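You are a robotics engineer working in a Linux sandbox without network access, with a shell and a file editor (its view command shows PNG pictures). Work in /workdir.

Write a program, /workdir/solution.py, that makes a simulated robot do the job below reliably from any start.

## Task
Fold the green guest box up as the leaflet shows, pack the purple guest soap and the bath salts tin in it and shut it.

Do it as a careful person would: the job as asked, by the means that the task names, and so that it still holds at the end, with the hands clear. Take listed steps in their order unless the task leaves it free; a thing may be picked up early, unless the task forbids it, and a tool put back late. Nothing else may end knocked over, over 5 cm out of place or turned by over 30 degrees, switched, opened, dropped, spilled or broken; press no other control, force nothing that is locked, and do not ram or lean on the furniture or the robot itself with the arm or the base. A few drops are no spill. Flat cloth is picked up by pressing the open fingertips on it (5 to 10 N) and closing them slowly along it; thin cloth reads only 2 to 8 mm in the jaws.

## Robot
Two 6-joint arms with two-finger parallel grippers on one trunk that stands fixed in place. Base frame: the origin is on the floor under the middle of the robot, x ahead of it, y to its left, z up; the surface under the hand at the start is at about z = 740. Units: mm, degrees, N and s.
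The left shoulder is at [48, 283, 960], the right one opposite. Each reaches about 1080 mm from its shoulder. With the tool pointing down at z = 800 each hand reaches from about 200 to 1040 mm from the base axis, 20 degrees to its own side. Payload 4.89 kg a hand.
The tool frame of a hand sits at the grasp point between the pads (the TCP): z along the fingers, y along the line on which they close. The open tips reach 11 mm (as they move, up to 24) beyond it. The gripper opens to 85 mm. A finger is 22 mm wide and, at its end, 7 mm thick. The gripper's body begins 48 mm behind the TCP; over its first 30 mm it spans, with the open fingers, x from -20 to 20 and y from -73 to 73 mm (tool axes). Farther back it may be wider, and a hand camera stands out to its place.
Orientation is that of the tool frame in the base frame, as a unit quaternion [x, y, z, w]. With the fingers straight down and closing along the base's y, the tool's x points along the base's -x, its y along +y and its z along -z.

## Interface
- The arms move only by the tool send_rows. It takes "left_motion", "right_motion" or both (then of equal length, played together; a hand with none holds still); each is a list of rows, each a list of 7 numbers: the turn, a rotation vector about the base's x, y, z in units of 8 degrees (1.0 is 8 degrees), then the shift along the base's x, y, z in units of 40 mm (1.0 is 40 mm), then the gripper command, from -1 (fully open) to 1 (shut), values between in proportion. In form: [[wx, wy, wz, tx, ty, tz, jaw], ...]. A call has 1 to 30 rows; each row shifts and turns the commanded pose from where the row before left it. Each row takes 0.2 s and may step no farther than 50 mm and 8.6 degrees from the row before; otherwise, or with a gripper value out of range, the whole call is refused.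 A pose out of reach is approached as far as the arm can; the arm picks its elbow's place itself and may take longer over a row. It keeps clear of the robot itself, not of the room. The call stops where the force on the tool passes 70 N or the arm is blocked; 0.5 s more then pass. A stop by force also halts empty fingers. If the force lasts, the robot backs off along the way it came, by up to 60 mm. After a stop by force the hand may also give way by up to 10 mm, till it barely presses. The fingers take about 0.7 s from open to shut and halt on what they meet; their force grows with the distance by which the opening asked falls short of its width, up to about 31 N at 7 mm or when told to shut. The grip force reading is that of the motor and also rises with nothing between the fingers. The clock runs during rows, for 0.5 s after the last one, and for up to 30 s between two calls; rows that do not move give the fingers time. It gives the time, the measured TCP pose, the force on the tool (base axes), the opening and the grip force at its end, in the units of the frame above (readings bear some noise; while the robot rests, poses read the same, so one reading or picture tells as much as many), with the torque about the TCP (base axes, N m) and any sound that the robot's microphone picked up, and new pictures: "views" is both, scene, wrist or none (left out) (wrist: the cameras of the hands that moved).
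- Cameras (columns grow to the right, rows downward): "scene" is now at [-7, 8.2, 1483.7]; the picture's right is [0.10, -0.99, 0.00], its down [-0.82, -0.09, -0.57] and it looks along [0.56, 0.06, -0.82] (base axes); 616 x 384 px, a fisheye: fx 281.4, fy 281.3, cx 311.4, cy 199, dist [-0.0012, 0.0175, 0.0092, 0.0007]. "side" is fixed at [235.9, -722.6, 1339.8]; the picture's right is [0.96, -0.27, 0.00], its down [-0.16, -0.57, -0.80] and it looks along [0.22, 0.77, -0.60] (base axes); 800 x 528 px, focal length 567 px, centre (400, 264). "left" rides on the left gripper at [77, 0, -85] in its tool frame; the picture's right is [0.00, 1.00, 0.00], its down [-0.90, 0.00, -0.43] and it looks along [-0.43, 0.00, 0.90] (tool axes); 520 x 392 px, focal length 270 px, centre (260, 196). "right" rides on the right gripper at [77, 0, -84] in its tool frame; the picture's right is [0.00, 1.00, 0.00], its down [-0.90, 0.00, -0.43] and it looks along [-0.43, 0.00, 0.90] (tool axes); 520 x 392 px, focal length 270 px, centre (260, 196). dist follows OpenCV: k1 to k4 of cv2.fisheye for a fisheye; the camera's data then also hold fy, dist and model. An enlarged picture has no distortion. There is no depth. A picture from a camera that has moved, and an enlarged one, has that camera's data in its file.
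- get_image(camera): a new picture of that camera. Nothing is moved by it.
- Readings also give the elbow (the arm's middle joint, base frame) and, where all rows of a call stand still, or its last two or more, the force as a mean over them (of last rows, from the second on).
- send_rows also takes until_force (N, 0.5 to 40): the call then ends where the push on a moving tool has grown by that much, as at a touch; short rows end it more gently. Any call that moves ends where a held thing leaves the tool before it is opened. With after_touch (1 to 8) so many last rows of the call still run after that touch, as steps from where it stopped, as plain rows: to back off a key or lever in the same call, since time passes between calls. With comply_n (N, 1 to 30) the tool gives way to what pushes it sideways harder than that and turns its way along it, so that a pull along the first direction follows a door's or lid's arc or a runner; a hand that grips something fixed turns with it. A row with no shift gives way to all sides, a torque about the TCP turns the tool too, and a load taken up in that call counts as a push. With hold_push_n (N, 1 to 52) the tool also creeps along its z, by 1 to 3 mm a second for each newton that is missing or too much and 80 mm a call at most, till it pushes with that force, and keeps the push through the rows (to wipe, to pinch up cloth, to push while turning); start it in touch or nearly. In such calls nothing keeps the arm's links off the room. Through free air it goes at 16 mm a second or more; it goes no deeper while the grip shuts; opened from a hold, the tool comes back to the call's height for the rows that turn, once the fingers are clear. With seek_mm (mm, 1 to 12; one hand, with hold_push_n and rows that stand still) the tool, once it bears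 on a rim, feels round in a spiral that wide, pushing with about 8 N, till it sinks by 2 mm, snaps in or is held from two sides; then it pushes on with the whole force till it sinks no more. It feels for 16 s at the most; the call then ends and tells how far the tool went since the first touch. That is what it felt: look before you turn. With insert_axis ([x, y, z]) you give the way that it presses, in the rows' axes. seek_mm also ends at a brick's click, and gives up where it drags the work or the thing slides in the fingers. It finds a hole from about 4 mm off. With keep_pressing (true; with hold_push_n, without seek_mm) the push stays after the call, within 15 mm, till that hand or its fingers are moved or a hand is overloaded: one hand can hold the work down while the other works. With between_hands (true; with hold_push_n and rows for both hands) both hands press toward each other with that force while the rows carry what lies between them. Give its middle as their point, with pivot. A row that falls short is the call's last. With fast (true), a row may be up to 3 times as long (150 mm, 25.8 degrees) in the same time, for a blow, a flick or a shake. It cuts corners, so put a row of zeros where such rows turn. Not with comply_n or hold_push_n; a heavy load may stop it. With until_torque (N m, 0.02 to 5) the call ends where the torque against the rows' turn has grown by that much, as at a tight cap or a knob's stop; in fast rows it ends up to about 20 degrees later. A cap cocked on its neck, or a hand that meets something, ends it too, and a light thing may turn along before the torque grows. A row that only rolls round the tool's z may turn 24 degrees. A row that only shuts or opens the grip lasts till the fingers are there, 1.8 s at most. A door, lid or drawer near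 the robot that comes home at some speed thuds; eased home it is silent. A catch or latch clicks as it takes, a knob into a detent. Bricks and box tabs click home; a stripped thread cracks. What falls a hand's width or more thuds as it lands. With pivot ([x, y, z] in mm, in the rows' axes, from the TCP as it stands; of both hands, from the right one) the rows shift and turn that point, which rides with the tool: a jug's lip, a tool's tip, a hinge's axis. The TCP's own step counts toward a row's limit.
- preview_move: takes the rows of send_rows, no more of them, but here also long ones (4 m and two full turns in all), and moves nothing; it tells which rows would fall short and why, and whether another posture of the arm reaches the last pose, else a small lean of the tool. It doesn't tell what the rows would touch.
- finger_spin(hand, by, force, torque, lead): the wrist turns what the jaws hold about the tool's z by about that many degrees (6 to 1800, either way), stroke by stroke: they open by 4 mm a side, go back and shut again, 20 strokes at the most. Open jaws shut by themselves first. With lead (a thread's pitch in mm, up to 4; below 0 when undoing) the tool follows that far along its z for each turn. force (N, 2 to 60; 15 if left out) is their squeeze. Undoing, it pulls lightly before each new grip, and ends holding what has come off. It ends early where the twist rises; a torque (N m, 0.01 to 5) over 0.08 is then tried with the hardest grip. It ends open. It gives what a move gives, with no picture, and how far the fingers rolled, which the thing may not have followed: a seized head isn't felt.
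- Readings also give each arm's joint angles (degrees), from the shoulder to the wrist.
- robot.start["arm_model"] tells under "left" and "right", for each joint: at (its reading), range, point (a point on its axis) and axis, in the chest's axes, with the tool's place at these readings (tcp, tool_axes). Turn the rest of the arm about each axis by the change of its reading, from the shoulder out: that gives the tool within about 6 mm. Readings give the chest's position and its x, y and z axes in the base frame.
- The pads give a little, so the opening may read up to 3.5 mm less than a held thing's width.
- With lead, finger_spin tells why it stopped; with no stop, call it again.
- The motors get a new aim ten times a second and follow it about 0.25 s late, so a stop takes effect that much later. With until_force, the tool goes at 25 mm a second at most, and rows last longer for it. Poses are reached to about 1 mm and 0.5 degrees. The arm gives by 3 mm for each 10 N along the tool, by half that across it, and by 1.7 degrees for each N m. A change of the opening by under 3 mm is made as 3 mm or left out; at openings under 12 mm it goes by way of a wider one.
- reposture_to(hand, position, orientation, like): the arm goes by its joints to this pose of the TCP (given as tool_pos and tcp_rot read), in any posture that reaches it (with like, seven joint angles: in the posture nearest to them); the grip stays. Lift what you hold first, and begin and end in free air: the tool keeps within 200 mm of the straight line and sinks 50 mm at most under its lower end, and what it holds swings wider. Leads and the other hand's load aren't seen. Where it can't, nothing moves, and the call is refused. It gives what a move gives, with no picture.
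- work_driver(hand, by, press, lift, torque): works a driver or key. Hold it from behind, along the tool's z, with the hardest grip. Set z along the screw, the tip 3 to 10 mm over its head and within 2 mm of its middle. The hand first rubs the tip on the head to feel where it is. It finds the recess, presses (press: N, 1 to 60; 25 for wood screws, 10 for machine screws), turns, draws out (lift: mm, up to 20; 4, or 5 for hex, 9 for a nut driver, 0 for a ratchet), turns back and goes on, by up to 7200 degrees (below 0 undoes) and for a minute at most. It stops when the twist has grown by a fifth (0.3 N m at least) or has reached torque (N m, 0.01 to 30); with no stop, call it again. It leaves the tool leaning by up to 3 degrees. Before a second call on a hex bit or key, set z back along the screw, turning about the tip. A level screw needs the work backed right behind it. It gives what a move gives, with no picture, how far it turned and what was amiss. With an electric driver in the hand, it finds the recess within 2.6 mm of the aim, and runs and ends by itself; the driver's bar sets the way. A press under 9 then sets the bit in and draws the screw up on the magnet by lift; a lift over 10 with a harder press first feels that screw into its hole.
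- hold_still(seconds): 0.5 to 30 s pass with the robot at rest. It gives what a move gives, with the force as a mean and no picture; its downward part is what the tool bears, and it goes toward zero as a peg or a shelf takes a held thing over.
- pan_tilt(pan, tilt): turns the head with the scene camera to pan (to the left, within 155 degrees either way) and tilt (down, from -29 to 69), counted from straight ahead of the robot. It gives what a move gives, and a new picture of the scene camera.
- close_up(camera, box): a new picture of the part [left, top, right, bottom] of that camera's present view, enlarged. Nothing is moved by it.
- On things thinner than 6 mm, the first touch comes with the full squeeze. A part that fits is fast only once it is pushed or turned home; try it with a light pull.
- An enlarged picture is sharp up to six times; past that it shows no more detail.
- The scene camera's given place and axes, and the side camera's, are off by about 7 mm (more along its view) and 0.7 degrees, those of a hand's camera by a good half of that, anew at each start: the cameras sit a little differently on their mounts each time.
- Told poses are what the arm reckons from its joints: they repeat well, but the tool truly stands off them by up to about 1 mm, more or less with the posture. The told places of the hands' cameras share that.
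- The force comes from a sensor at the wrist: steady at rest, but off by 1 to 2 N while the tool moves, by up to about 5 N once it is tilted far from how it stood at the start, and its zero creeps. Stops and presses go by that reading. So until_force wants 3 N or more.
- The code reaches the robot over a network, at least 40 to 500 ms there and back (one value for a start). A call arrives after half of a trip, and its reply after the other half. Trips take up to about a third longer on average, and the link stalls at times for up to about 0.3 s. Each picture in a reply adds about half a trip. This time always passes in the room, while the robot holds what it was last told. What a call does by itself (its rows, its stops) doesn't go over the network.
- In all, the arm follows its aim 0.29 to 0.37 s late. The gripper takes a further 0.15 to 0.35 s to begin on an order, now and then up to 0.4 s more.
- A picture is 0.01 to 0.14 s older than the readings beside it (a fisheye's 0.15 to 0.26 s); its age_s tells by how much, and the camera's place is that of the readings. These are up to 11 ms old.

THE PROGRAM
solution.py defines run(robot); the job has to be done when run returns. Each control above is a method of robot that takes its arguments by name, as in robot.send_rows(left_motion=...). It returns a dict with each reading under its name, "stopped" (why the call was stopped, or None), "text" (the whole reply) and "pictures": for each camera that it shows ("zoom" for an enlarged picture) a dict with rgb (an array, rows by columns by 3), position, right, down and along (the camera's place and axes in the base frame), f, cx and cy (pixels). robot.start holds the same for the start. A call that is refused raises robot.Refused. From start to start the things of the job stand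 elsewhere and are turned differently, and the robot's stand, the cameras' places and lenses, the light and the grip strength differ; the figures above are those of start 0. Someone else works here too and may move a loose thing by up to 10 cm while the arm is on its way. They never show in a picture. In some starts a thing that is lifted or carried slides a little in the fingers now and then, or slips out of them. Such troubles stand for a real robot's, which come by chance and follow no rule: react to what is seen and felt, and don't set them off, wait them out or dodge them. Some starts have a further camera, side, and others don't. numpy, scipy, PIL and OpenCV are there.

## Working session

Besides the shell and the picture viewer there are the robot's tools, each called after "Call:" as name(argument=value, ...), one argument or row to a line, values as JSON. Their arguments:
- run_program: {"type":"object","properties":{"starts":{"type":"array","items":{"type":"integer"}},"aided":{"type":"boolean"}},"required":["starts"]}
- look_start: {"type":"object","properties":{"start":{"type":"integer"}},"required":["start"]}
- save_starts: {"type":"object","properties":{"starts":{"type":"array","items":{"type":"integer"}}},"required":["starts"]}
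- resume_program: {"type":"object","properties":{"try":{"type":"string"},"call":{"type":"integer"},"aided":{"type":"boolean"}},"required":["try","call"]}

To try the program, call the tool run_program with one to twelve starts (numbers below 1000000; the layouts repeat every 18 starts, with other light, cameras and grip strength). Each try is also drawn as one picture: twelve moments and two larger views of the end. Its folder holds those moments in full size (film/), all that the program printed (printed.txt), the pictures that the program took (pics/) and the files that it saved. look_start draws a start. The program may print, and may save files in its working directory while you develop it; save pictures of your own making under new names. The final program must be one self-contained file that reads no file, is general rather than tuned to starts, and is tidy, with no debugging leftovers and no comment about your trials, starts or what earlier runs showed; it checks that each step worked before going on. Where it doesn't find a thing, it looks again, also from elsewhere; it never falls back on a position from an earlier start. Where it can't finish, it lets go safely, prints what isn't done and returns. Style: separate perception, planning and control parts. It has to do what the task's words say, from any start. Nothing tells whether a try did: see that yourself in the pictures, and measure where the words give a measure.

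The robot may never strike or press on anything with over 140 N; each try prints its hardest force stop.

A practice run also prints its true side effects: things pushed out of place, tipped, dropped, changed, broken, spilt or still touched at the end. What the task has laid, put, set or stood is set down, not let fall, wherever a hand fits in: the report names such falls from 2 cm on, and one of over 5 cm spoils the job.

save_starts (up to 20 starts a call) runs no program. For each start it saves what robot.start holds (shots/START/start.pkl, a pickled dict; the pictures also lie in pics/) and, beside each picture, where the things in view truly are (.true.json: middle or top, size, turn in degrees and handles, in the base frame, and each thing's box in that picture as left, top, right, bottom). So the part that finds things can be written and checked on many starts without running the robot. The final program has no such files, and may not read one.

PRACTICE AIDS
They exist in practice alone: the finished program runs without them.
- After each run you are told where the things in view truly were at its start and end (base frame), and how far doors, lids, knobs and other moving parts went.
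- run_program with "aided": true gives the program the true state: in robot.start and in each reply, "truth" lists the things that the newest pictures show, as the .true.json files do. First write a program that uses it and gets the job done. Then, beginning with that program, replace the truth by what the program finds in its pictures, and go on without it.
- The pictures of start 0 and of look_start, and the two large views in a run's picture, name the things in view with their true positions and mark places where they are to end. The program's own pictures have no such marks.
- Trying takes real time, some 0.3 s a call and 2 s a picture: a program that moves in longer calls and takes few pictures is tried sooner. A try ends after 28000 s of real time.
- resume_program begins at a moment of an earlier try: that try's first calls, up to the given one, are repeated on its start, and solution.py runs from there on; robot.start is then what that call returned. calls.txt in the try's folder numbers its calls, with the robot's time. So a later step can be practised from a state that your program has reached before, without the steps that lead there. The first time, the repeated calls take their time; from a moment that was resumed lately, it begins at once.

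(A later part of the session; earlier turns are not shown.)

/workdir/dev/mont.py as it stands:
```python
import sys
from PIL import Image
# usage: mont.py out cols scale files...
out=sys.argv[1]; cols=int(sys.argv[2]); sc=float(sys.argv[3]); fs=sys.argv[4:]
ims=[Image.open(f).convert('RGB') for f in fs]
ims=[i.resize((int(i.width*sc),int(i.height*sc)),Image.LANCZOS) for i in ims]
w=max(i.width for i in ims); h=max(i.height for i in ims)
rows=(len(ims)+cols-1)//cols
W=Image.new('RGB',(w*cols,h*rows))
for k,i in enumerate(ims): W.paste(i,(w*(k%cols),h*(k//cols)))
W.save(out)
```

Call:
run_program(
  starts=[0,1,3,5,8,9,16],
  aided=true,
)

```text
start 0: the program ran to its end; ended at 285 s after 121 calls; force stops 0; side effects: none; picture: runs/030_start0/film.png
truly, at the start (base frame, mm): green guest box middle [439.0, -79.0, 741.0], turned 179.0 degrees; purple guest soap middle [494.0, 216.0, 754.0], turned 87.0 degrees; green guest box inside top [439.0, -81.0, 742.0], turned 179.0 degrees; bath salts tin middle [398.0, 226.0, 754.0], turned 76.0 degrees; green guest box left back ear middle [545.0, -170.0, 741.0], turned to 0.0 degrees (shut 90.0, open 0.0); red soap tray middle [446.0, 221.0, 745.0], turned 84.0 degrees; guest box leaflet middle [719.0, -43.0, 873.0], turned -77.0 degrees; green guest box left side middle [547.0, -82.0, 741.0], turned to -0.0 degrees (shut 90.0, open 0.0); green guest box back wall middle [437.0, -169.0, 741.0], turned to -0.0 degrees (shut 90.0, open 0.0); green guest box left lid wing middle [533.0, -260.0, 741.0], turned to 0.0 degrees (shut 90.0, open 0.0); green guest box lid middle [435.0, -254.0, 741.0], turned to -0.0 degrees (shut 90.0, open 0.0); green guest box left front ear middle [549.0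, 7.0, 741.0], turned to -0.0 degrees (shut 90.0, open 0.0); green guest box inner wall middle [443.0, 68.0, 741.0], turned to -0.0 degrees (shut 90.0, open 0.0); green guest box front wall middle [442.0, 10.0, 741.0], turned to -0.0 degrees (shut 90.0, open 0.0); green guest box lid flap middle [433.0, -335.0, 741.0], turned to -0.0 degrees (shut 90.0, open 0.0); green guest box right back ear middle [330.0, -165.0, 741.0], turned to 0.0 degrees (shut 90.0, open 0.0)
truly, at the end (base frame, mm): green guest box middle [461.0, -200.0, 741.0], turned -172.0 degrees; purple guest soap middle [494.0, 216.0, 754.0], turned 87.0 degrees; green guest box inside top [461.0, -201.0, 742.0], turned -172.0 degrees; bath salts tin middle [398.0, 226.0, 754.0], turned 76.0 degrees; green guest box lid flap middle [496.0, -454.0, 741.0], turned to 0.0 degrees (shut 90.0, open 0.0); red soap tray middle [446.0, 221.0, 745.0], turned 84.0 degrees; green guest box right lid wing middle [388.0, -390.0, 741.0], turned to 0.0 degrees (shut 90.0, open 0.0); green guest box lid middle [485.0, -373.0, 741.0], turned to 0.1 degrees (shut 90.0, open 0.0); green guest box left lid wing middle [582.0, -363.0, 741.0], turned to 0.0 degrees (shut 90.0, open 0.0); green guest box right back ear middle [408.0, -271.0, 776.0], turned to 83.0 degrees (shut 90.0, open 0.0); green guest box back wall middle [473.0, -288.0, 741.0], turned to -0.2 degrees (shut 90.0, open 0.0); green guest box left back ear middle [532.0, -253.0, 776.0], turned to 85.3 degrees (shut 90.0, open 0.0); green guest box right side middle [372.0, -212.0, 767.0], turned to 71.1 degrees (shut 90.0, open 0.0); green guest box left side middle [551.0, -188.0, 766.0], turned to 69.6 degrees (shut 90.0, open 0.0)
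truly, parts that move: green guest box left back ear turns from 90 (shut) to 0 (open) degrees: 0 at the start, -0.2 to 156.7 on the way, 85.3 at the end; green guest box left side turns from 90 (shut) to 0 (open) degrees: -0 at the start, -0 to 89.2 on the way, 69.6 at the end; green guest box back wall turns from 90 (shut) to 0 (open) degrees: -0 at the start, -0.3 to -0 on the way, -0.2 at the end; green guest box left lid wing turns from 90 (shut) to 0 (open) degrees: 0 at the start, 0 to 0 on the way, 0 at the end; green guest box lid turns from 90 (shut) to 0 (open) degrees: -0 at the start, -0 to 0.1 on the way, 0.1 at the end; green guest box left front ear turns from 90 (shut) to 0 (open) degrees: -0 at the start, -0.2 to 82.3 on the way, 82 at the end; green guest box inner wall turns from 90 (shut) to 0 (open) degrees: -0 at the start, -0 to 32.3 on the way, 18.6 at the end; green guest box front wall turns from 90 (shut) to 0 (open) degrees: -0 at the start, -0 to 45.2 on the way, 16.8 at the end
Gave up locking the front wall: the front wall and the inner wall did not stay as folded. Not done: locking the front wall, folding the near wing up, folding the far wing up, folding the flap up, making room for the lid, packing the soap, packing the tin, shutting the lid.

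start 1: the program ran to its end; ended at 351 s after 164 calls; force stops 1, the hardest at 70 N; side effects: none; picture: runs/030_start1/film.png
truly, at the start (base frame, mm): green guest box middle [392.0, -130.0, 741.0], turned -177.0 degrees; purple guest soap middle [333.0, 145.0, 754.0], turned 6.0 degrees; green guest box inside top [392.0, -131.0, 742.0], turned -177.0 degrees; bath salts tin middle [328.0, 241.0, 754.0], turned -5.0 degrees; guest box leaflet middle [656.0, -219.0, 873.0], turned -89.0 degrees; green guest box left back ear middle [504.0, -212.0, 741.0], turned to 0.0 degrees (shut 90.0, open 0.0); green guest box left side middle [500.0, -124.0, 741.0], turned to -0.0 degrees (shut 90.0, open 0.0); green guest box left lid wing middle [499.0, -302.0, 741.0], turned to 0.0 degrees (shut 90.0, open 0.0); green guest box back wall middle [396.0, -219.0, 741.0], turned to -0.0 degrees (shut 90.0, open 0.0); green guest box left front ear middle [495.0, -35.0, 741.0], turned to -0.0 degrees (shut 90.0, open 0.0); green guest box lid middle [401.0, -304.0, 741.0], turned to -0.0 degrees (shut 90.0, open 0.0); green guest box front wall middle [387.0, -40.0, 741.0], turned to -0.0 degrees (shut 90.0, open 0.0); green guest box wall top middle [385.0, -11.0, 741.0], turned to -0.0 degrees (shut 90.0, open 0.0); green guest box lid flap middle [405.0, -385.0, 741.0], turned to -0.0 degrees (shut 90.0, open 0.0); green guest box right back ear middle [289.0, -224.0, 741.0], turned to 0.0 degrees (shut 90.0, open 0.0); green guest box right side middle [284.0, -135.0, 741.0], turned to -0.0 degrees (shut 90.0, open 0.0)
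truly, at the end (base frame, mm): green guest box middle [403.0, -131.0, 741.0], turned 175.0 degrees; purple guest soap middle [333.0, 145.0, 754.0], turned 6.0 degrees; green guest box inside top [403.0, -132.0, 742.0], turned 175.0 degrees; bath salts tin middle [328.0, 241.0, 754.0], turned -5.0 degrees; green guest box lid flap middle [383.0, -386.0, 741.0], turned to 0.0 degrees (shut 90.0, open 0.0); red soap tray middle [331.0, 193.0, 745.0], turned 3.0 degrees; green guest box left lid wing middle [486.0, -316.0, 741.0], turned to 0.0 degrees (shut 90.0, open 0.0); green guest box lid middle [389.0, -305.0, 741.0], turned to -0.0 degrees (shut 90.0, open 0.0); green guest box right lid wing middle [292.0, -300.0, 741.0], turned to 0.0 degrees (shut 90.0, open 0.0); green guest box inner wall middle [413.0, -12.0, 802.0], turned to 26.2 degrees (shut 90.0, open 0.0); green guest box left back ear middle [461.0, -198.0, 776.0], turned to 84.5 degrees (shut 90.0, open 0.0); green guest box back wall middle [396.0, -220.0, 741.0], turned to -0.0 degrees (shut 90.0, open 0.0); guest box leaflet middle [656.0, -219.0, 873.0], turned -89.0 degrees; green guest box wall top middle [412.0, -25.0, 776.0], turned to 1.3 degrees (shut 90.0, open 0.0); green guest box right back ear middle [335.0, -188.0, 776.0], turned to 84.4 degrees (shut 90.0, open 0.0)
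truly, parts that move: green guest box left back ear turns from 90 (shut) to 0 (open) degrees: 0 at the start, -0.1 to 85 on the way, 84.5 at the end; green guest box left side turns from 90 (shut) to 0 (open) degrees: -0 at the start, -0 to 73.3 on the way, 69.6 at the end; green guest box left lid wing turns from 90 (shut) to 0 (open) degrees: 0 at the start, 0 to 0 on the way, 0 at the end; green guest box back wall turns from 90 (shut) to 0 (open) degrees: -0 at the start, -0.3 to -0 on the way, -0 at the end; green guest box left front ear turns from 90 (shut) to 0 (open) degrees: -0 at the start, -0.1 to 83.2 on the way, 82.9 at the end; green guest box lid turns from 90 (shut) to 0 (open) degrees: -0 at the start, -0 to 0.1 on the way, -0 at the end; green guest box front wall turns from 90 (shut) to 0 (open) degrees: -0 at the start, -0 to 47.4 on the way, 38.5 at the end; green guest box wall top turns from 90 (shut) to 0 (open) degrees: -0 at the start, -2.2 to 13.4 on the way, 1.3 at the end
Gave up locking the front wall: stopped in row 30 (right hand): the force on the tool passed its limit at 70 N (the readings are from after the stop); the commanded pose is now the measured one. Not done: locking the front wall, folding the near wing up, folding the far wing up, folding the flap up, making room for the lid, packing the soap, packing the tin, shutting the lid.

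start 3: the program ran to its end; ended at 294 s after 113 calls; force stops 0; side effects: none; picture: runs/030_start3/film.png
truly, at the start (base frame, mm): green guest box middle [394.0, -115.0, 741.0], turned -153.0 degrees; purple guest soap middle [441.0, 224.0, 754.0], turned 47.0 degrees; green guest box inside top [394.0, -117.0, 742.0], turned -153.0 degrees; bath salts tin middle [374.0, 293.0, 754.0], turned 36.0 degrees; guest box leaflet middle [745.0, -129.0, 873.0], turned -95.0 degrees; red soap tray middle [407.0, 258.0, 745.0], turned 44.0 degrees; green guest box left lid wing middle [561.0, -230.0, 741.0], turned to 0.0 degrees (shut 90.0, open 0.0); green guest box left back ear middle [530.0, -146.0, 741.0], turned to 0.0 degrees (shut 90.0, open 0.0); green guest box left front ear middle [450.0, 13.0, 741.0], turned to -0.0 degrees (shut 90.0, open 0.0); green guest box lid middle [473.0, -271.0, 741.0], turned to -0.0 degrees (shut 90.0, open 0.0); green guest box lid flap middle [509.0, -344.0, 741.0], turned to -0.0 degrees (shut 90.0, open 0.0); green guest box left side middle [490.0, -67.0, 741.0], turned to -0.0 degrees (shut 90.0, open 0.0); green guest box back wall middle [434.0, -195.0, 741.0], turned to -0.0 degrees (shut 90.0, open 0.0); green guest box inner wall middle [327.0, 16.0, 741.0], turned to -0.0 degrees (shut 90.0, open 0.0); green guest box right lid wing middle [387.0, -318.0, 741.0], turned to 0.0 degrees (shut 90.0, open 0.0); green guest box wall top middle [340.0, -10.0, 741.0], turned to -0.0 degrees (shut 90.0, open 0.0)
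truly, at the end (base frame, mm): green guest box middle [396.0, -116.0, 741.0], turned -153.0 degrees; purple guest soap middle [441.0, 224.0, 754.0], turned 47.0 degrees; green guest box inside top [397.0, -117.0, 742.0], turned -153.0 degrees; bath salts tin middle [374.0, 293.0, 754.0], turned 36.0 degrees; red soap tray middle [407.0, 258.0, 745.0], turned 44.0 degrees; green guest box lid flap middle [512.0, -345.0, 741.0], turned to 0.0 degrees (shut 90.0, open 0.0); green guest box right lid wing middle [390.0, -319.0, 741.0], turned to 0.0 degrees (shut 90.0, open 0.0); green guest box lid middle [475.0, -272.0, 741.0], turned to 0.0 degrees (shut 90.0, open 0.0); green guest box right back ear middle [369.0, -201.0, 776.0], turned to 83.3 degrees (shut 90.0, open 0.0); green guest box inner wall middle [333.0, 9.0, 773.0], turned to 18.5 degrees (shut 90.0, open 0.0); green guest box left lid wing middle [564.0, -231.0, 741.0], turned to 0.0 degrees (shut 90.0, open 0.0); green guest box back wall middle [437.0, -196.0, 741.0], turned to -0.1 degrees (shut 90.0, open 0.0); green guest box left front ear middle [424.0, -31.0, 776.0], turned to 82.6 degrees (shut 90.0, open 0.0); green guest box wall top middle [344.0, -13.0, 758.0], turned to -1.6 degrees (shut 90.0, open 0.0)
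truly, parts that move: green guest box left lid wing turns from 90 (shut) to 0 (open) degrees: 0 at the start, 0 to 0 on the way, 0 at the end; green guest box left back ear turns from 90 (shut) to 0 (open) degrees: 0 at the start, -0.2 to 157.5 on the way, 86.9 at the end; green guest box left front ear turns from 90 (shut) to 0 (open) degrees: -0 at the start, -0.2 to 82.8 on the way, 82.6 at the end; green guest box lid turns from 90 (shut) to 0 (open) degrees: -0 at the start, -0 to 0.1 on the way, 0 at the end; green guest box lid flap turns from 90 (shut) to 0 (open) degrees: -0 at the start, -0 to -0 on the way, 0 at the end; green guest box left side turns from 90 (shut) to 0 (open) degrees: -0 at the start, -0 to 91 on the way, 69.5 at the end; green guest box back wall turns from 90 (shut) to 0 (open) degrees: -0 at the start, -0.1 to -0 on the way, -0.1 at the end; green guest box inner wall turns from 90 (shut) to 0 (open) degrees: -0 at the start, -0 to 30.4 on the way, 18.5 at the end
Gave up locking the front wall: the front wall and the inner wall did not stay as folded. Not done: locking the front wall, folding the near wing up, folding the far wing up, folding the flap up, making room for the lid, packing the soap, packing the tin, shutting the lid.

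start 5: the program ran to its end; ended at 349 s after 134 calls; force stops 0; side effects: none; picture: runs/030_start5/film.png
truly, at the start (base frame, mm): green guest box middle [400.0, -186.0, 741.0], turned -173.0 degrees; purple guest soap middle [447.0, 164.0, 754.0], turned -144.0 degrees; green guest box inside top [400.0, -188.0, 742.0], turned -173.0 degrees; bath salts tin middle [499.0, 84.0, 754.0], turned -155.0 degrees; guest box leaflet middle [712.0, -228.0, 873.0], turned -88.0 degrees; red soap tray middle [473.0, 124.0, 745.0], turned -147.0 degrees; green guest box left back ear middle [517.0, -262.0, 741.0], turned to 0.0 degrees (shut 90.0, open 0.0); green guest box left lid wing middle [518.0, -352.0, 741.0], turned to 0.0 degrees (shut 90.0, open 0.0); green guest box left side middle [507.0, -174.0, 741.0], turned to -0.0 degrees (shut 90.0, open 0.0); green guest box left front ear middle [497.0, -86.0, 741.0], turned to -0.0 degrees (shut 90.0, open 0.0); green guest box back wall middle [410.0, -275.0, 741.0], turned to -0.0 degrees (shut 90.0, open 0.0); green guest box lid middle [420.0, -360.0, 741.0], turned to -0.0 degrees (shut 90.0, open 0.0); green guest box inner wall middle [383.0, -40.0, 741.0], turned to -0.0 degrees (shut 90.0, open 0.0); green guest box wall top middle [386.0, -69.0, 741.0], turned to -0.0 degrees (shut 90.0, open 0.0); green guest box lid flap middle [430.0, -441.0, 741.0], turned to -0.0 degrees (shut 90.0, open 0.0); green guest box front wall middle [390.0, -98.0, 741.0], turned to -0.0 degrees (shut 90.0, open 0.0)
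truly, at the end (base frame, mm): green guest box middle [423.0, -186.0, 741.0], turned -168.0 degrees; purple guest soap middle [447.0, 164.0, 754.0], turned -144.0 degrees; green guest box inside top [424.0, -187.0, 742.0], turned -168.0 degrees; bath salts tin middle [499.0, 84.0, 754.0], turned -155.0 degrees; green guest box lid flap middle [475.0, -437.0, 741.0], turned to 0.0 degrees (shut 90.0, open 0.0); green guest box right lid wing middle [364.0, -380.0, 741.0], turned to 0.0 degrees (shut 90.0, open 0.0); green guest box lid middle [459.0, -357.0, 741.0], turned to 0.1 degrees (shut 90.0, open 0.0); red soap tray middle [473.0, 124.0, 745.0], turned -147.0 degrees; green guest box left lid wing middle [555.0, -340.0, 741.0], turned to 0.1 degrees (shut 90.0, open 0.0); green guest box right back ear middle [374.0, -260.0, 776.0], turned to 83.6 degrees (shut 90.0, open 0.0); green guest box back wall middle [441.0, -273.0, 741.0], turned to -0.1 degrees (shut 90.0, open 0.0); green guest box left back ear middle [498.0, -235.0, 776.0], turned to 83.1 degrees (shut 90.0, open 0.0); green guest box right side middle [335.0, -204.0, 767.0], turned to 70.3 degrees (shut 90.0, open 0.0)
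truly, parts that move: green guest box left back ear turns from 90 (shut) to 0 (open) degrees: 0 at the start, -0.2 to 83.3 on the way, 83.1 at the end; green guest box left lid wing turns from 90 (shut) to 0 (open) degrees: 0 at the start, 0 to 0.1 on the way, 0.1 at the end; green guest box left side turns from 90 (shut) to 0 (open) degrees: -0 at the start, -0 to 73.3 on the way, 70.3 at the end; green guest box left front ear turns from 90 (shut) to 0 (open) degrees: -0 at the start, -0.2 to 83.4 on the way, 83.1 at the end; green guest box back wall turns from 90 (shut) to 0 (open) degrees: -0 at the start, -0.2 to -0 on the way, -0.1 at the end; green guest box lid turns from 90 (shut) to 0 (open) degrees: -0 at the start, -0 to 0.1 on the way, 0.1 at the end; green guest box inner wall turns from 90 (shut) to 0 (open) degrees: -0 at the start, -0 to 31.3 on the way, 18.5 at the end; green guest box wall top turns from 90 (shut) to 0 (open) degrees: -0 at the start, -2.6 to 13.8 on the way, -1.5 at the end
Gave up locking the front wall: the front wall and the inner wall did not stay as folded. Not done: locking the front wall, folding the near wing up, folding the far wing up, folding the flap up, making room for the lid, packing the soap, packing the tin, shutting the lid.

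start 8: the program ran to its end; ended at 332 s after 153 calls; force stops 0; side effects: none; picture: runs/030_start8/film.png
truly, at the start (base frame, mm): green guest box middle [388.0, -210.0, 741.0], turned 171.0 degrees; purple guest soap middle [501.0, 129.0, 754.0], turned -49.0 degrees; green guest box inside top [388.0, -211.0, 742.0], turned 171.0 degrees; bath salts tin middle [577.0, 188.0, 754.0], turned -60.0 degrees; red soap tray middle [539.0, 159.0, 745.0], turned -52.0 degrees; guest box leaflet middle [709.0, -241.0, 873.0], turned -94.0 degrees; green guest box left back ear middle [480.0, -314.0, 741.0], turned to 0.0 degrees (shut 90.0, open 0.0); green guest box left side middle [495.0, -227.0, 741.0], turned to -0.0 degrees (shut 90.0, open 0.0); green guest box left lid wing middle [457.0, -401.0, 741.0], turned to 0.0 degrees (shut 90.0, open 0.0); green guest box left front ear middle [508.0, -139.0, 741.0], turned to -0.0 degrees (shut 90.0, open 0.0); green guest box inner wall middle [411.0, -64.0, 741.0], turned to -0.0 degrees (shut 90.0, open 0.0); green guest box back wall middle [374.0, -298.0, 741.0], turned to -0.0 degrees (shut 90.0, open 0.0); green guest box lid middle [361.0, -383.0, 741.0], turned to -0.0 degrees (shut 90.0, open 0.0); green guest box wall top middle [406.0, -93.0, 741.0], turned to -0.0 degrees (shut 90.0, open 0.0); green guest box front wall middle [402.0, -122.0, 741.0], turned to -0.0 degrees (shut 90.0, open 0.0); green guest box lid flap middle [348.0, -463.0, 741.0], turned to -0.0 degrees (shut 90.0, open 0.0)
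truly, at the end (base frame, mm): green guest box middle [376.0, -122.0, 741.0], turned -165.0 degrees; purple guest soap middle [501.0, 129.0, 754.0], turned -49.0 degrees; green guest box inside top [376.0, -124.0, 742.0], turned -165.0 degrees; bath salts tin middle [577.0, 188.0, 754.0], turned -60.0 degrees; green guest box lid flap middle [444.0, -369.0, 741.0], turned to 0.0 degrees (shut 90.0, open 0.0); red soap tray middle [539.0, 159.0, 745.0], turned -52.0 degrees; green guest box right lid wing middle [329.0, -320.0, 741.0], turned to 0.0 degrees (shut 90.0, open 0.0); green guest box lid middle [423.0, -291.0, 741.0], turned to 0.1 degrees (shut 90.0, open 0.0); green guest box left lid wing middle [518.0, -268.0, 741.0], turned to 0.0 degrees (shut 90.0, open 0.0); green guest box inner wall middle [339.0, 13.0, 773.0], turned to 18.6 degrees (shut 90.0, open 0.0); green guest box right back ear middle [332.0, -200.0, 776.0], turned to 83.6 degrees (shut 90.0, open 0.0); green guest box back wall middle [400.0, -208.0, 741.0], turned to -0.2 degrees (shut 90.0, open 0.0); green guest box left back ear middle [454.0, -167.0, 776.0], turned to 82.7 degrees (shut 90.0, open 0.0); green guest box wall top middle [345.0, -11.0, 758.0], turned to -1.6 degrees (shut 90.0, open 0.0); guest box leaflet middle [709.0, -241.0, 873.0], turned -94.0 degrees
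truly, parts that move: green guest box left back ear turns from 90 (shut) to 0 (open) degrees: 0 at the start, -0.3 to 82.9 on the way, 82.7 at the end; green guest box left side turns from 90 (shut) to 0 (open) degrees: -0 at the start, -0 to 73.3 on the way, 70 at the end; green guest box left lid wing turns from 90 (shut) to 0 (open) degrees: 0 at the start, 0 to 0 on the way, 0 at the end; green guest box left front ear turns from 90 (shut) to 0 (open) degrees: -0 at the start, -0.3 to 82.9 on the way, 82.8 at the end; green guest box inner wall turns from 90 (shut) to 0 (open) degrees: -0 at the start, -0 to 31.3 on the way, 18.6 at the end; green guest box back wall turns from 90 (shut) to 0 (open) degrees: -0 at the start, -0.2 to -0 on the way, -0.2 at the end; green guest box lid turns from 90 (shut) to 0 (open) degrees: -0 at the start, -0 to 0.1 on the way, 0.1 at the end; green guest box wall top turns from 90 (shut) to 0 (open) degrees: -0 at the start, -2.2 to 14 on the way, -1.6 at the end
Gave up locking the front wall: the front wall and the inner wall did not stay as folded. Not done: locking the front wall, folding the near wing up, folding the far wing up, folding the flap up, making room for the lid, packing the soap, packing the tin, shutting the lid.

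start 9: the program ran to its end; ended at 302 s after 124 calls; force stops 0; side effects: none; picture: runs/030_start9/film.png
truly, at the start (base frame, mm): green guest box middle [401.0, -24.0, 741.0], turned -172.0 degrees; purple guest soap middle [381.0, 232.0, 754.0], turned 99.0 degrees; green guest box inside top [401.0, -26.0, 742.0], turned -172.0 degrees; bath salts tin middle [286.0, 223.0, 754.0], turned 88.0 degrees; guest box leaflet middle [678.0, 3.0, 873.0], turned -89.0 degrees; green guest box left back ear middle [520.0, -97.0, 741.0], turned to 0.0 degrees (shut 90.0, open 0.0); green guest box left side middle [508.0, -9.0, 741.0], turned to -0.0 degrees (shut 90.0, open 0.0); green guest box left lid wing middle [523.0, -187.0, 741.0], turned to 0.0 degrees (shut 90.0, open 0.0); green guest box back wall middle [413.0, -113.0, 741.0], turned to -0.0 degrees (shut 90.0, open 0.0); green guest box left front ear middle [495.0, 79.0, 741.0], turned to -0.0 degrees (shut 90.0, open 0.0); red soap tray middle [334.0, 228.0, 745.0], turned 96.0 degrees; green guest box lid middle [425.0, -197.0, 741.0], turned to -0.0 degrees (shut 90.0, open 0.0); green guest box front wall middle [388.0, 64.0, 741.0], turned to -0.0 degrees (shut 90.0, open 0.0); green guest box lid flap middle [437.0, -278.0, 741.0], turned to -0.0 degrees (shut 90.0, open 0.0); green guest box wall top middle [384.0, 93.0, 741.0], turned to -0.0 degrees (shut 90.0, open 0.0); green guest box right back ear middle [307.0, -127.0, 741.0], turned to 0.0 degrees (shut 90.0, open 0.0)
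truly, at the end (base frame, mm): green guest box middle [389.0, -134.0, 741.0], turned -155.0 degrees; purple guest soap middle [381.0, 232.0, 754.0], turned 99.0 degrees; green guest box inside top [389.0, -135.0, 742.0], turned -155.0 degrees; bath salts tin middle [286.0, 223.0, 754.0], turned 88.0 degrees; red soap tray middle [334.0, 228.0, 745.0], turned 96.0 degrees; green guest box lid flap middle [499.0, -365.0, 741.0], turned to 0.0 degrees (shut 90.0, open 0.0); green guest box right lid wing middle [377.0, -336.0, 741.0], turned to 0.0 degrees (shut 90.0, open 0.0); green guest box lid middle [464.0, -292.0, 741.0], turned to 0.0 degrees (shut 90.0, open 0.0); green guest box right back ear middle [359.0, -217.0, 776.0], turned to 84.6 degrees (shut 90.0, open 0.0); green guest box left lid wing middle [554.0, -252.0, 741.0], turned to 0.0 degrees (shut 90.0, open 0.0); green guest box back wall middle [427.0, -214.0, 741.0], turned to -0.1 degrees (shut 90.0, open 0.0); green guest box inner wall middle [328.0, -7.0, 772.0], turned to 18.8 degrees (shut 90.0, open 0.0); green guest box left back ear middle [472.0, -162.0, 776.0], turned to 87.6 degrees (shut 90.0, open 0.0)
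truly, parts that move: green guest box left back ear turns from 90 (shut) to 0 (open) degrees: 0 at the start, -0.3 to 158.6 on the way, 87.6 at the end; green guest box left side turns from 90 (shut) to 0 (open) degrees: -0 at the start, -0 to 90.1 on the way, 69.5 at the end; green guest box left lid wing turns from 90 (shut) to 0 (open) degrees: 0 at the start, 0 to 0 on the way, 0 at the end; green guest box back wall turns from 90 (shut) to 0 (open) degrees: -0 at the start, -0.3 to 0.1 on the way, -0.1 at the end; green guest box left front ear turns from 90 (shut) to 0 (open) degrees: -0 at the start, -0.2 to 83.6 on the way, 83.4 at the end; green guest box lid turns from 90 (shut) to 0 (open) degrees: -0 at the start, -0 to 0.1 on the way, 0 at the end; green guest box front wall turns from 90 (shut) to 0 (open) degrees: -0 at the start, -0 to 46.9 on the way, 15.9 at the end; green guest box lid flap turns from 90 (shut) to 0 (open) degrees: -0 at the start, -0 to -0 on the way, 0 at the end
Gave up locking the front wall: the front wall and the inner wall did not stay as folded. Not done: locking the front wall, folding the near wing up, folding the far wing up, folding the flap up, making room for the lid, packing the soap, packing the tin, shutting the lid.

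start 16: the program ran to its end; ended at 303 s after 131 calls; force stops 0; side effects: none; picture: runs/030_start16/film.png
truly, at the start (base frame, mm): green guest box middle [343.0, -212.0, 741.0], turned -163.0 degrees; purple guest soap middle [472.0, 207.0, 754.0], turned -155.0 degrees; green guest box inside top [344.0, -213.0, 742.0], turned -163.0 degrees; bath salts tin middle [508.0, 118.0, 754.0], turned -166.0 degrees; guest box leaflet middle [696.0, -199.0, 873.0], turned -96.0 degrees; green guest box left lid wing middle [489.0, -353.0, 741.0], turned to 0.0 degrees (shut 90.0, open 0.0); green guest box left back ear middle [472.0, -265.0, 741.0], turned to 0.0 degrees (shut 90.0, open 0.0); green guest box lid middle [395.0, -379.0, 741.0], turned to -0.0 degrees (shut 90.0, open 0.0); green guest box left side middle [447.0, -180.0, 741.0], turned to -0.0 degrees (shut 90.0, open 0.0); green guest box lid flap middle [419.0, -457.0, 741.0], turned to -0.0 degrees (shut 90.0, open 0.0); green guest box back wall middle [370.0, -297.0, 741.0], turned to -0.0 degrees (shut 90.0, open 0.0); red soap tray middle [490.0, 162.0, 745.0], turned -158.0 degrees; green guest box left front ear middle [420.0, -95.0, 741.0], turned to -0.0 degrees (shut 90.0, open 0.0); green guest box right lid wing middle [302.0, -411.0, 741.0], turned to 0.0 degrees (shut 90.0, open 0.0); green guest box right back ear middle [266.0, -328.0, 741.0], turned to 0.0 degrees (shut 90.0, open 0.0); green guest box front wall middle [317.0, -127.0, 741.0], turned to -0.0 degrees (shut 90.0, open 0.0)
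truly, at the end (base frame, mm): green guest box middle [375.0, -132.0, 741.0], turned -157.0 degrees; purple guest soap middle [472.0, 207.0, 754.0], turned -155.0 degrees; green guest box inside top [376.0, -133.0, 742.0], turned -157.0 degrees; bath salts tin middle [508.0, 118.0, 754.0], turned -166.0 degrees; green guest box lid flap middle [474.0, -369.0, 741.0], turned to 0.0 degrees (shut 90.0, open 0.0); red soap tray middle [490.0, 162.0, 745.0], turned -158.0 degrees; green guest box right lid wing middle [353.0, -334.0, 741.0], turned to 0.0 degrees (shut 90.0, open 0.0); green guest box lid middle [442.0, -294.0, 741.0], turned to 0.1 degrees (shut 90.0, open 0.0); green guest box left lid wing middle [534.0, -259.0, 741.0], turned to 0.1 degrees (shut 90.0, open 0.0); green guest box right back ear middle [341.0, -215.0, 776.0], turned to 83.2 degrees (shut 90.0, open 0.0); green guest box back wall middle [410.0, -215.0, 741.0], turned to -0.1 degrees (shut 90.0, open 0.0); green guest box inner wall middle [321.0, -3.0, 774.0], turned to 18.5 degrees (shut 90.0, open 0.0); green guest box left back ear middle [458.0, -166.0, 776.0], turned to 83.8 degrees (shut 90.0, open 0.0)
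truly, parts that move: green guest box left lid wing turns from 90 (shut) to 0 (open) degrees: 0 at the start, 0 to 0.1 on the way, 0.1 at the end; green guest box left back ear turns from 90 (shut) to 0 (open) degrees: 0 at the start, -0.1 to 84.1 on the way, 83.8 at the end; green guest box lid turns from 90 (shut) to 0 (open) degrees: -0 at the start, -0 to 0.1 on the way, 0.1 at the end; green guest box left side turns from 90 (shut) to 0 (open) degrees: -0 at the start, -0 to 73 on the way, 70.1 at the end; green guest box lid flap turns from 90 (shut) to 0 (open) degrees: -0 at the start, -0 to -0 on the way, 0 at the end; green guest box back wall turns from 90 (shut) to 0 (open) degrees: -0 at the start, -0.2 to -0 on the way, -0.1 at the end; green guest box left front ear turns from 90 (shut) to 0 (open) degrees: -0 at the start, -0.1 to 84.1 on the way, 84 at the end; green guest box right lid wing turns from 90 (shut) to 0 (open) degrees: 0 at the start, 0 to 0 on the way, 0 at the end
Gave up locking the front wall: the front wall and the inner wall did not stay as folded. Not done: locking the front wall, folding the near wing up, folding the far wing up, folding the flap up, making room for the lid, packing the soap, packing the tin, shutting the lid.
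```

```bash
cd /workdir; for s in 0 1 3 5 8 9 16; do echo "--- $s"; grep -E "==|!!|DRAG|CRASH" runs/030_start$s/log.txt | sed -E 's/fold_(edge|ear) //' | cut -c1-90 | tr '\n' ';' | cut -c1-1100; echo; done; sed -n '/== fold_edge inner/,$p' runs/030_start3/log.txt | cut -c1-210
```

```text
--- 0
#0 == survey  t0;#16 == near side t27;#18 DRAG left (18.1 -120.6 13.3);#39 == far side t65;#50 == near back ear t88;#54 == far back ear t100;#59 == near front ear t113;#69 == far front ear t134;#73 == inner wall t144;#82 == roll_front_wall  t160;#95 !! Trouble the front wall and the inner wall did not stay as folded ;#99 == roll_front_wall  t219;#117 !! Trouble the front wall and the inner wall did not stay as folded ;

--- 1
#0 == survey  t0;#16 == near side t29;#29 == far side t55;#33 DRAG left (-26.0 0.3 -3.5);#50 == near back ear t98;#54 DRAG left (23.5 20.7 1.3);#67 == far back ear t134;#71 == near front ear t145;#81 == far front ear t167;#85 == inner wall t178;#89 DRAG right (10.1 -16.1 -9.9);#97 DRAG right (3.1 -6.5 -5.7);#106 DRAG right (1.8 -4.3 -5.0);#115 DRAG right (1.0 -2.7 -4.7);#134 == roll_front_wall  t261;#147 !! Trouble the front wall and the inner wall did not stay as folded ;#151 == roll_front_wall  t318;#160 !! Trouble stopped in row 30 (right hand): the force on the tool passed its limit at ;

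--- 3
#0 == survey  t0;#16 == near side t30;#29 == far side t55;#41 == near back ear t82;#45 == far back ear t95;#50 == near front ear t108;#60 == far front ear t132;#64 == inner wall t142;#73 == roll_front_wall  t160;#87 !! Trouble the front wall and the inner wall did not stay as folded ;#91 == roll_front_wall  t226;#109 !! Trouble the front wall and the inner wall did not stay as folded ;

--- 5
#0 == survey  t0;#16 == near side t32;#29 == far side t59;#41 == near back ear t86;#45 DRAG left (17.0 20.6 11.1);#53 DRAG left (3.5 8.4 7.1);#68 == far back ear t138;#72 == near front ear t151;#82 == far front ear t175;#86 == inner wall t188;#95 == roll_front_wall  t207;#109 !! Trouble the front wall and the inner wall did not stay as folded ;#113 == roll_front_wall  t277;#130 !! Trouble the front wall and the inner wall did not stay as folded ;

--- 8
#0 == survey  t0;#16 == near side t26;#28 == far side t48;#41 == near back ear t73;#45 DRAG left (-19.5 100.9 35.7);#54 DRAG left (-5.3 16.4 14.6);#63 DRAG left (-3.4 9.2 12.8);#73 DRAG left (-2.9 7.9 12.6);#88 == far back ear t151;#92 == near front ear t162;#102 == far front ear t184;#106 == inner wall t194;#115 == roll_front_wall  t210;#128 !! Trouble the front wall and the inner wall did not stay as folded ;#132 == roll_front_wall  t269;#149 !! Trouble the front wall and the inner wall did not stay as folded ;

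--- 9
#0 == survey  t0;#16 == near side t27;#29 == far side t52;#33 DRAG left (-13.5 -119.7 18.6);#53 == near back ear t99;#57 == far back ear t112;#62 == near front ear t125;#72 == far front ear t147;#76 == inner wall t157;#85 == roll_front_wall  t174;#98 !! Trouble the front wall and the inner wall did not stay as folded ;#102 == roll_front_wall  t235;#120 !! Trouble the front wall and the inner wall did not stay as folded ;

--- 16
#0 == survey  t0;#16 == near side t27;#18 DRAG left (24.2 99.8 9.7);#37 == far side t66;#49 == near back ear t89;#53 DRAG left (2.5 15.2 6.4);#66 == far back ear t123;#70 == near front ear t133;#80 == far front ear t156;#84 == inner wall t166;#93 == roll_front_wall  t183;#106 !! Trouble the front wall and the inner wall did not stay as folded ;#110 == roll_front_wall  t242;#127 !! Trouble the front wall and the inner wall did not stay as folded ;

#64 == fold_edge inner wall t142
  #65 fold_edge t146 L(0.2 190.9 101.2) e(0.2 0 0.7) F(0 -0 -0) w24.4 
#66 LOC err(-1.4 -0.6 -0.1) truemoved(1.4 0.2 0.0) FBE=87 FFE=83 FS=70 NBE=83 NFE=83 NS=71 0.2s
  #67 feel_table t149 L(-0.5 191.2 5.3) e(-0.6 0.2 -0.2) F(-0 -0 0) w24.4 
  #68 feel_table t150 L(-0.1 191.0 0.9) e(-0.1 0.0 2.7) F(-0 1 8) w24.4 
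  #69 lift_edge t152 L(-0.2 184.3 1.3) e(-0.1 1.2 -0.1) F(0 4 1) w24.4 
  #70 lift_edge t153 L(-0.1 184.1 1.4) e(0 2.2 0.0) F(-0 6 2) w24.4 
  #71 lift_edge t156 L(-1.0 175.9 26.8) e(-0.9 3.0 -0.3) F(-2 8 3) w24.9 
  #72 fold_edge t160 L(-0.5 189.8 101.1) e(-0.4 0.3 0.0) F(1 -0 -0) w24.4 
#73 LOC err(-1.6 -0.5 -0.1) truemoved(1.8 0.0 0.0) FBE=87 FFE=83 FS=70 IW=26 NBE=83 NFE=83 NS=71 0.3s
#73 RANGE inner wall 27 true 25.7 2.0s
#73 == roll_front_wall  t160
  #74 roll_front_wall t165 L(0.8 88.8 140.0) e(0.8 -1.2 0) F(0 -0 -0) w36.3 
  #75 roll_front_wall t168 L(0.4 168.3 99.3) e(0.5 -0.8 -0.7) F(0 -2 2) w36.3 
#76 LOC err(-1.1 -1.6 0.1) truemoved(1.7 0.5 0.1) FBE=87 FFE=83 FS=70 IW=26 NBE=83 NFE=83 NS=71 0.2s
  #79 roll_front_wall t181 L(-0.2 171.7 28.6) e(-0.2 0.7 -0.2) F(-0 -1 0) w0.0  | FBE=87 FFE=83 FS=70 FW=7 IW=17 NBE=83 NFE=83 NS=70 WT=-2 (1.3 1.5 0)
  #81 lift_off t184 R(-1.5 -2.0 98.6) e(-0.1 -0.2 -1.4) F(-0 0 -0) w27.9 
  #82 roll_front_wall t186 R(-0.1 -62.2 109.3) e(-0.1 -0.2 -1.4) F(0 0 -0) w85.0 
#83 LOC err(-0.9 -1.4 -0.1) truemoved(1.4 2.1 0.1) FBE=87 FFE=83 FS=70 FW=7 IW=17 NBE=83 NFE=83 NS=70 WT=-2 0.3s
#83 RANGE front wall 5 true 7.1 inner wall 22 true 17.1 6.5s
  #84 measure t194 R(0.1 -111.8 145.9) e(0.0 0.2 0.2) F(-0 0 -0) w85.0 
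#85 LOC err(-1.1 -1.0 0) truemoved(0.9 1.2 0.0) FBE=87 FFE=83 FW=7 IW=17 NBE=83 NFE=83 NS=70 WT=-2 0.4s
#85 RANGE front wall 5 true 7.1 inner wall 22 true 17.1 8.9s
  #86 measure t204 R(0.0 -101.6 125.6) e(0.0 0.0 0.4) F(0 -0 -0) w85.0 
#87 LOC err(-1.1 -1.4 -0.1) truemoved(1.1 1.0 0.1) FBE=87 FFE=83 FS=70 FW=7 IW=17 NBE=83 NFE=83 NS=70 WT=-2 0.4s
#87 RANGE front wall 5 true 7.1 inner wall 23 true 17.1 9.3s
#87 !! Trouble the front wall and the inner wall did not stay as folded 
  #88 let_go t217 R(0.2 -101.4 199.9) e(0.1 -0.2 -0.1) F(-0 0 -0) w85.0 
  #89 let_go t220 R(-161.4 -391.8 250.0) e(0 -0.1 0.0) F(-0 0 0) w0.0 
  #90 let_go t223 L(-0.7 171.0 200.1) e(-0.4 0.6 0.1) F(-0 -0 -1) w14.1 
  #91 let_go t226 L(238.5 392.5 249.5) e(-0.1 0.4 -0.5) F(0 -1 0) w0.0 
#91 == roll_front_wall  t226
  #92 hold_for t230 R(-0.1 -1.7 99.7) e(-0.3 0.9 -0.2) F(-0 1 -0) w24.0 
#93 LOC err(-1.4 -1.7 0) truemoved(1.0 1.3 -0.2) FBE=87 FFE=83 FS=70 FW=17 IW=18 NBE=83 NFE=83 NS=70 WT=-2 0.4s
  #94 press t232 R(0.3 -2.5 19.6) e(0.4 -0.1 0.6) F(-0 1 -0) w24.0 T-0.02 
  #95 press t234 R(0.4 -2.2 7.0) e(0.5 0.1 9.8) F(-5 4 31) w26.0 T-0.24 
  #96 roll_front_wall t236 L(-0.7 91.1 140.6) e(-0.8 1.1 0.6) F(1 -0 0) w36.1 
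  #97 roll_front_wall t240 L(-1.7 169.6 100.1) e(-1.7 0.8 0.1) F(0 -2 2) w36.1 
#98 LOC err(-0.9 -1.9 0.1) truemoved(1.4 1.5 0.1) FBE=87 FFE=83 FS=70 FW=17 IW=18 NBE=83 NFE=83 NS=70 WT=-2 0.3s
  #101 roll_front_wall t253 L(0.1 171.4 29.2) e(0.1 0.3 0.4) F(-0 -0 0) w0.0  | FBE=87 FFE=83 FS=70 FW=7 IW=18 NBE=83 NFE=83 NS=70 WT=-2 (1.5 2.2 0.1)
  #103 lift_off t255 R(-0.9 -2.3 98.6) e(-0.5 0.0 -1.3) F(-0 0 -1) w27.9 
  #104 roll_front_wall t257 R(0.5 -62.4 109.2) e(0.5 -0.4 -1.5) F(-0 0 0) w85.0 
#105 LOC err(-0.8 -1.1 -0.2) truemoved(1.5 2.1 0.0) FBE=87 FFE=83 FS=70 FW=6 IW=18 NBE=83 NFE=83 NS=70 WT=-2 0.4s
#105 RANGE front wall 5 true 6.5 inner wall 22 true 18.2 7.0s
  #106 measure t266 R(-0.6 -112.2 146.2) e(-0.7 -0.3 0.5) F(-0 0 -0) w85.0 
#107 LOC err(-1.1 -1.2 -0.2) truemoved(0.8 1.1 0.2) FBE=87 FFE=83 FS=70 FW=7 IW=18 NBE=83 NFE=83 NS=70 WT=-2 0.4s
#107 RANGE front wall 5 true 6.6 inner wall 23 true 18.2 7.1s
  #108 measure t274 R(0.3 -101.2 125.6) e(0.3 0.4 0.4) F(0 0 0) w85.0 
#109 LOC err(-0.6 -1.4 -0.2) truemoved(1.1 1.2 0.2) FBE=87 FFE=83 FS=70 FW=6 IW=18 NBE=83 NFE=83 NS=70 WT=-2 0.2s
#109 RANGE front wall 5 true 6.5 inner wall 22 true 18.2 8.7s
#109 !! Trouble the front wall and the inner wall did not stay as folded 
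  #110 let_go t285 R(-0.2 -101.3 199.7) e(0 -0.2 -0.3) F(0 0 -0) w85.0 
  #111 let_go t289 R(-160.9 -391.9 249.6) e(0.2 0.1 -0.4) F(0 0 0) w0.0 
  #112 let_go t292 L(-1.1 170.6 200.0) e(0.2 0.3 0.0) F(-0 -1 0) w14.1 
  #113 let_go t294 L(236.5 393.0 250.0) e(-0.1 0.1 0.0) F(-0 -0 0) w0.0 
```

```bash
cd /workdir; for s in 0 3 5 8 9 16; do ls runs/030_start$s/film | tr '\n' ' '; echo; grep "roll_front_wall t" runs/030_start$s/log.txt | cut -c1-40 | tr '\n' ' '; echo; done; ls runs/030_start3/pics | tail -12
```

```text
00_0s.png 01_19s.png 02_41s.png 03_52s.png 04_72s.png 05_100s.png 06_122s.png 07_153s.png 08_178s.png 09_210s.png 10_247s.png 11_285s.png 
  #83 roll_front_wall t164 L(-0.6 89.5 1   #84 roll_front_wall t167 L(0 169.2 98.   #87 roll_front_wall t178 L(1.1 171.6 2   #90 roll_front_wall t181 R(0.5 -62.6 1   #104 roll_front_wall t230 L(0.8 90.4 1   #105 roll_front_wall t233 L(1.5 164.4    #109 roll_front_wall t247 L(-0.8 170.7   #112 roll_front_wall t251 R(0.1 -62.4  
00_0s.png 01_20s.png 02_40s.png 03_60s.png 04_82s.png 05_105s.png 06_132s.png 07_160s.png 08_182s.png 09_217s.png 10_253s.png 11_294s.png 
  #74 roll_front_wall t165 L(0.8 88.8 14   #75 roll_front_wall t168 L(0.4 168.3 9   #79 roll_front_wall t181 L(-0.2 171.7    #82 roll_front_wall t186 R(-0.1 -62.2    #96 roll_front_wall t236 L(-0.7 91.1 1   #97 roll_front_wall t240 L(-1.7 169.6    #101 roll_front_wall t253 L(0.1 171.4    #104 roll_front_wall t257 R(0.5 -62.4  
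00_0s.png 01_21s.png 02_43s.png 03_65s.png 04_92s.png 05_110s.png 06_138s.png 07_169s.png 08_215s.png 09_246s.png 10_306s.png 11_349s.png 
  #96 roll_front_wall t212 L(-0.2 90.3 1   #97 roll_front_wall t215 L(-0.3 169.0    #101 roll_front_wall t229 L(-0.8 171.0   #104 roll_front_wall t235 R(-1.1 -61.5   #118 roll_front_wall t289 L(-0.1 90.4    #119 roll_front_wall t293 L(-0.9 168.6   #122 roll_front_wall t305 L(-0.5 171.5   #125 roll_front_wall t310 R(0.7 -62.7  
00_0s.png 01_18s.png 02_40s.png 03_59s.png 04_85s.png 05_104s.png 06_133s.png 07_162s.png 08_207s.png 09_243s.png 10_292s.png 11_332s.png 
  #116 roll_front_wall t214 L(0.1 90.5 1   #117 roll_front_wall t217 L(0 169.4 10   #120 roll_front_wall t229 L(-0.6 170.9   #123 roll_front_wall t233 R(-0.4 -61.2   #137 roll_front_wall t279 L(-0.2 89.3    #138 roll_front_wall t282 L(-0.4 165.7   #141 roll_front_wall t292 L(-1.2 171.0   #144 roll_front_wall t296 R(0.7 -61.8  
00_0s.png 01_19s.png 02_38s.png 03_58s.png 04_75s.png 05_93s.png 06_129s.png 07_157s.png 08_188s.png 09_226s.png 10_261s.png 11_302s.png 
  #86 roll_front_wall t178 L(0.1 90.6 13   #87 roll_front_wall t181 L(-0.1 168.3    #90 roll_front_wall t191 L(0.0 171.6 2   #93 roll_front_wall t195 R(-0.5 -62.2    #107 roll_front_wall t245 L(0 90.1 139   #108 roll_front_wall t248 L(0.1 168.7    #112 roll_front_wall t260 L(-0.1 171.6   #115 roll_front_wall t264 R(0.5 -61.6  
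00_0s.png 01_23s.png 02_44s.png 03_66s.png 04_84s.png 05_100s.png 06_133s.png 07_159s.png 08_196s.png 09_234s.png 10_266s.png 11_303s.png 
  #94 roll_front_wall t186 L(-0.2 89.5 1   #95 roll_front_wall t189 L(0.7 168.6 1   #98 roll_front_wall t199 L(-0.1 171.3    #101 roll_front_wall t203 R(-0.2 -62.2   #115 roll_front_wall t252 L(-0.3 88.9    #116 roll_front_wall t256 L(0 168.2 99   #119 roll_front_wall t266 L(0.3 170.5    #122 roll_front_wall t270 R(0.4 -62.5  
119_right.json
119_right.png
124_left.json
124_left.png
129_scene.json
129_scene.png
132_right.json
132_right.png
134_right.json
134_right.png
137_right.json
137_right.png
```

```bash
cd /workdir; python3 -c "
from PIL import Image
for f in ['030_start0/film/08_178s.png','030_start0/film/10_247s.png','030_start5/film/08_215s.png','030_start9/film/08_188s.png','030_start16/film/08_196s.png','030_start9/film/10_261s.png']:
    print(Image.open('runs/'+f).size)
"; python3 dev/mont.py dev/a.png 2 0.8 runs/030_start9/film/08_188s.png runs/030_start16/film/08_196s.png runs/030_start0/film/08_178s.png runs/030_start16/film/10_266s.png; sed -n '/== roll_front/,$p' runs/030_start1/log.txt | cut -c1-230 | grep -v let_go
```

```text
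(640, 400)
(640, 400)
(640, 400)
(640, 400)
(640, 400)
(640, 400)
#134 == roll_front_wall  t261
  #135 roll_front_wall t266 L(-0.1 89.7 139.9) e(-0.1 -0.2 -0.1) F(-0 -0 0) w36.0 
  #136 roll_front_wall t269 L(0.8 168.6 99.8) e(0.8 -0.2 -0.2) F(-1 1 -0) w36.0 
#137 LOC err(-1.7 1.6 0.2) truemoved(2.0 -1.2 0.1) FBE=85 FFE=83 FS=70 IW=26 NBE=84 NFE=82 NS=70 0.2s
  #139 roll_front_wall t280 L(0.0 170.5 29.2) e(-0.1 -0.4 0.4) F(-0 -0 0) w0.0  | FBE=85 FFE=83 FS=70 FW=8 IW=17 NBE=84 NFE=82 NS=70 WT=-2 (1.7 -1.6 -0.2)
  #141 lift_off t282 R(-1.2 -3.1 99.6) e(-0.9 -0.2 -0.4) F(2 0 -1) w28.1 
  #142 roll_front_wall t284 R(-0.4 -62.2 109.7) e(-0.4 -0.2 -1.0) F(1 0 -1) w85.0 
#143 LOC err(-1.2 1.9 -0.1) truemoved(1.5 -1.8 -0.4) FBE=85 FFE=83 FS=70 FW=8 IW=17 NBE=84 NFE=82 NS=70 WT=-2 0.3s
#143 RANGE front wall 0 true 7.9 inner wall 37 true 16.8 7.5s
  #144 measure t293 R(-0.3 -111.6 145.9) e(-0.2 0.4 0.2) F(1 0 -1) w85.0 
#145 LOC err(-1.4 1.8 0) truemoved(1.2 -1.9 0.1) FBE=85 FFE=83 FS=70 FW=8 IW=17 NBE=84 NFE=82 NS=70 WT=-2 0.4s
#145 RANGE front wall 4 true 7.9 inner wall 28 true 16.8 6.4s
  #146 measure t301 R(-0.4 -101.7 125.3) e(-0.4 -0.1 0.1) F(0 0 -0) w85.0 
#147 LOC err(-1.3 1.9 -0.1) truemoved(1.4 -1.8 0.0) FBE=85 FFE=83 FS=70 FW=8 IW=17 NBE=84 NFE=82 NS=70 WT=-2 0.3s
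#147 RANGE front wall 0 true 7.9 inner wall 37 true 16.8 5.6s
#147 !! Trouble the front wall and the inner wall did not stay as folded 
#151 == roll_front_wall  t318
  #152 hold_for t321 R(-0.8 -3.1 100.1) e(-0.8 -0.5 0.2) F(2 -0 -1) w24.0 
#153 LOC err(-1.9 0.6 0.1) truemoved(1.6 -5.8 -0.2) FBE=85 FFE=83 FS=70 FW=17 IW=19 NBE=84 NFE=82 NS=70 WT=-2 0.4s
  #154 press t323 R(0.8 -2.6 18.8) e(1.0 -0.2 -0.2) F(2 0 -0) w24.0 T-0.29 
  #155 press t325 R(0.8 -3.2 6.6) e(0.9 -0.9 9.5) F(-2 -0 30) w24.7 T-0.49 
  #156 roll_front_wall t328 L(-1.0 88.9 139.7) e(-0.9 -1.1 -0.3) F(-0 0 -0) w36.0 
  #157 roll_front_wall t332 L(-0.5 162.6 100.1) e(-0.5 -1.3 0.1) F(-1 1 -1) w36.0 
#158 LOC err(-1.5 1.2 0.2) truemoved(2.0 -0.5 0.1) FBE=85 FFE=83 FS=70 FW=18 IW=19 NBE=84 NFE=82 NS=70 WT=-2 0.7s
  #159 roll_front_wall t340 L(0.6 100.3 67.3) e(0.0 0.0 0.0) F(-1 1 -1) w36.0 stopped in row 30 (right hand): the force on the tool passed its limit at 70 N (the readings are from after the stop); the commanded pose is now the mea
#160 !! Trouble stopped in row 30 (right hand): the force on the tool passed its limit at 70 N (the readings are from after the stop); the commanded pose is now the measured one 
```

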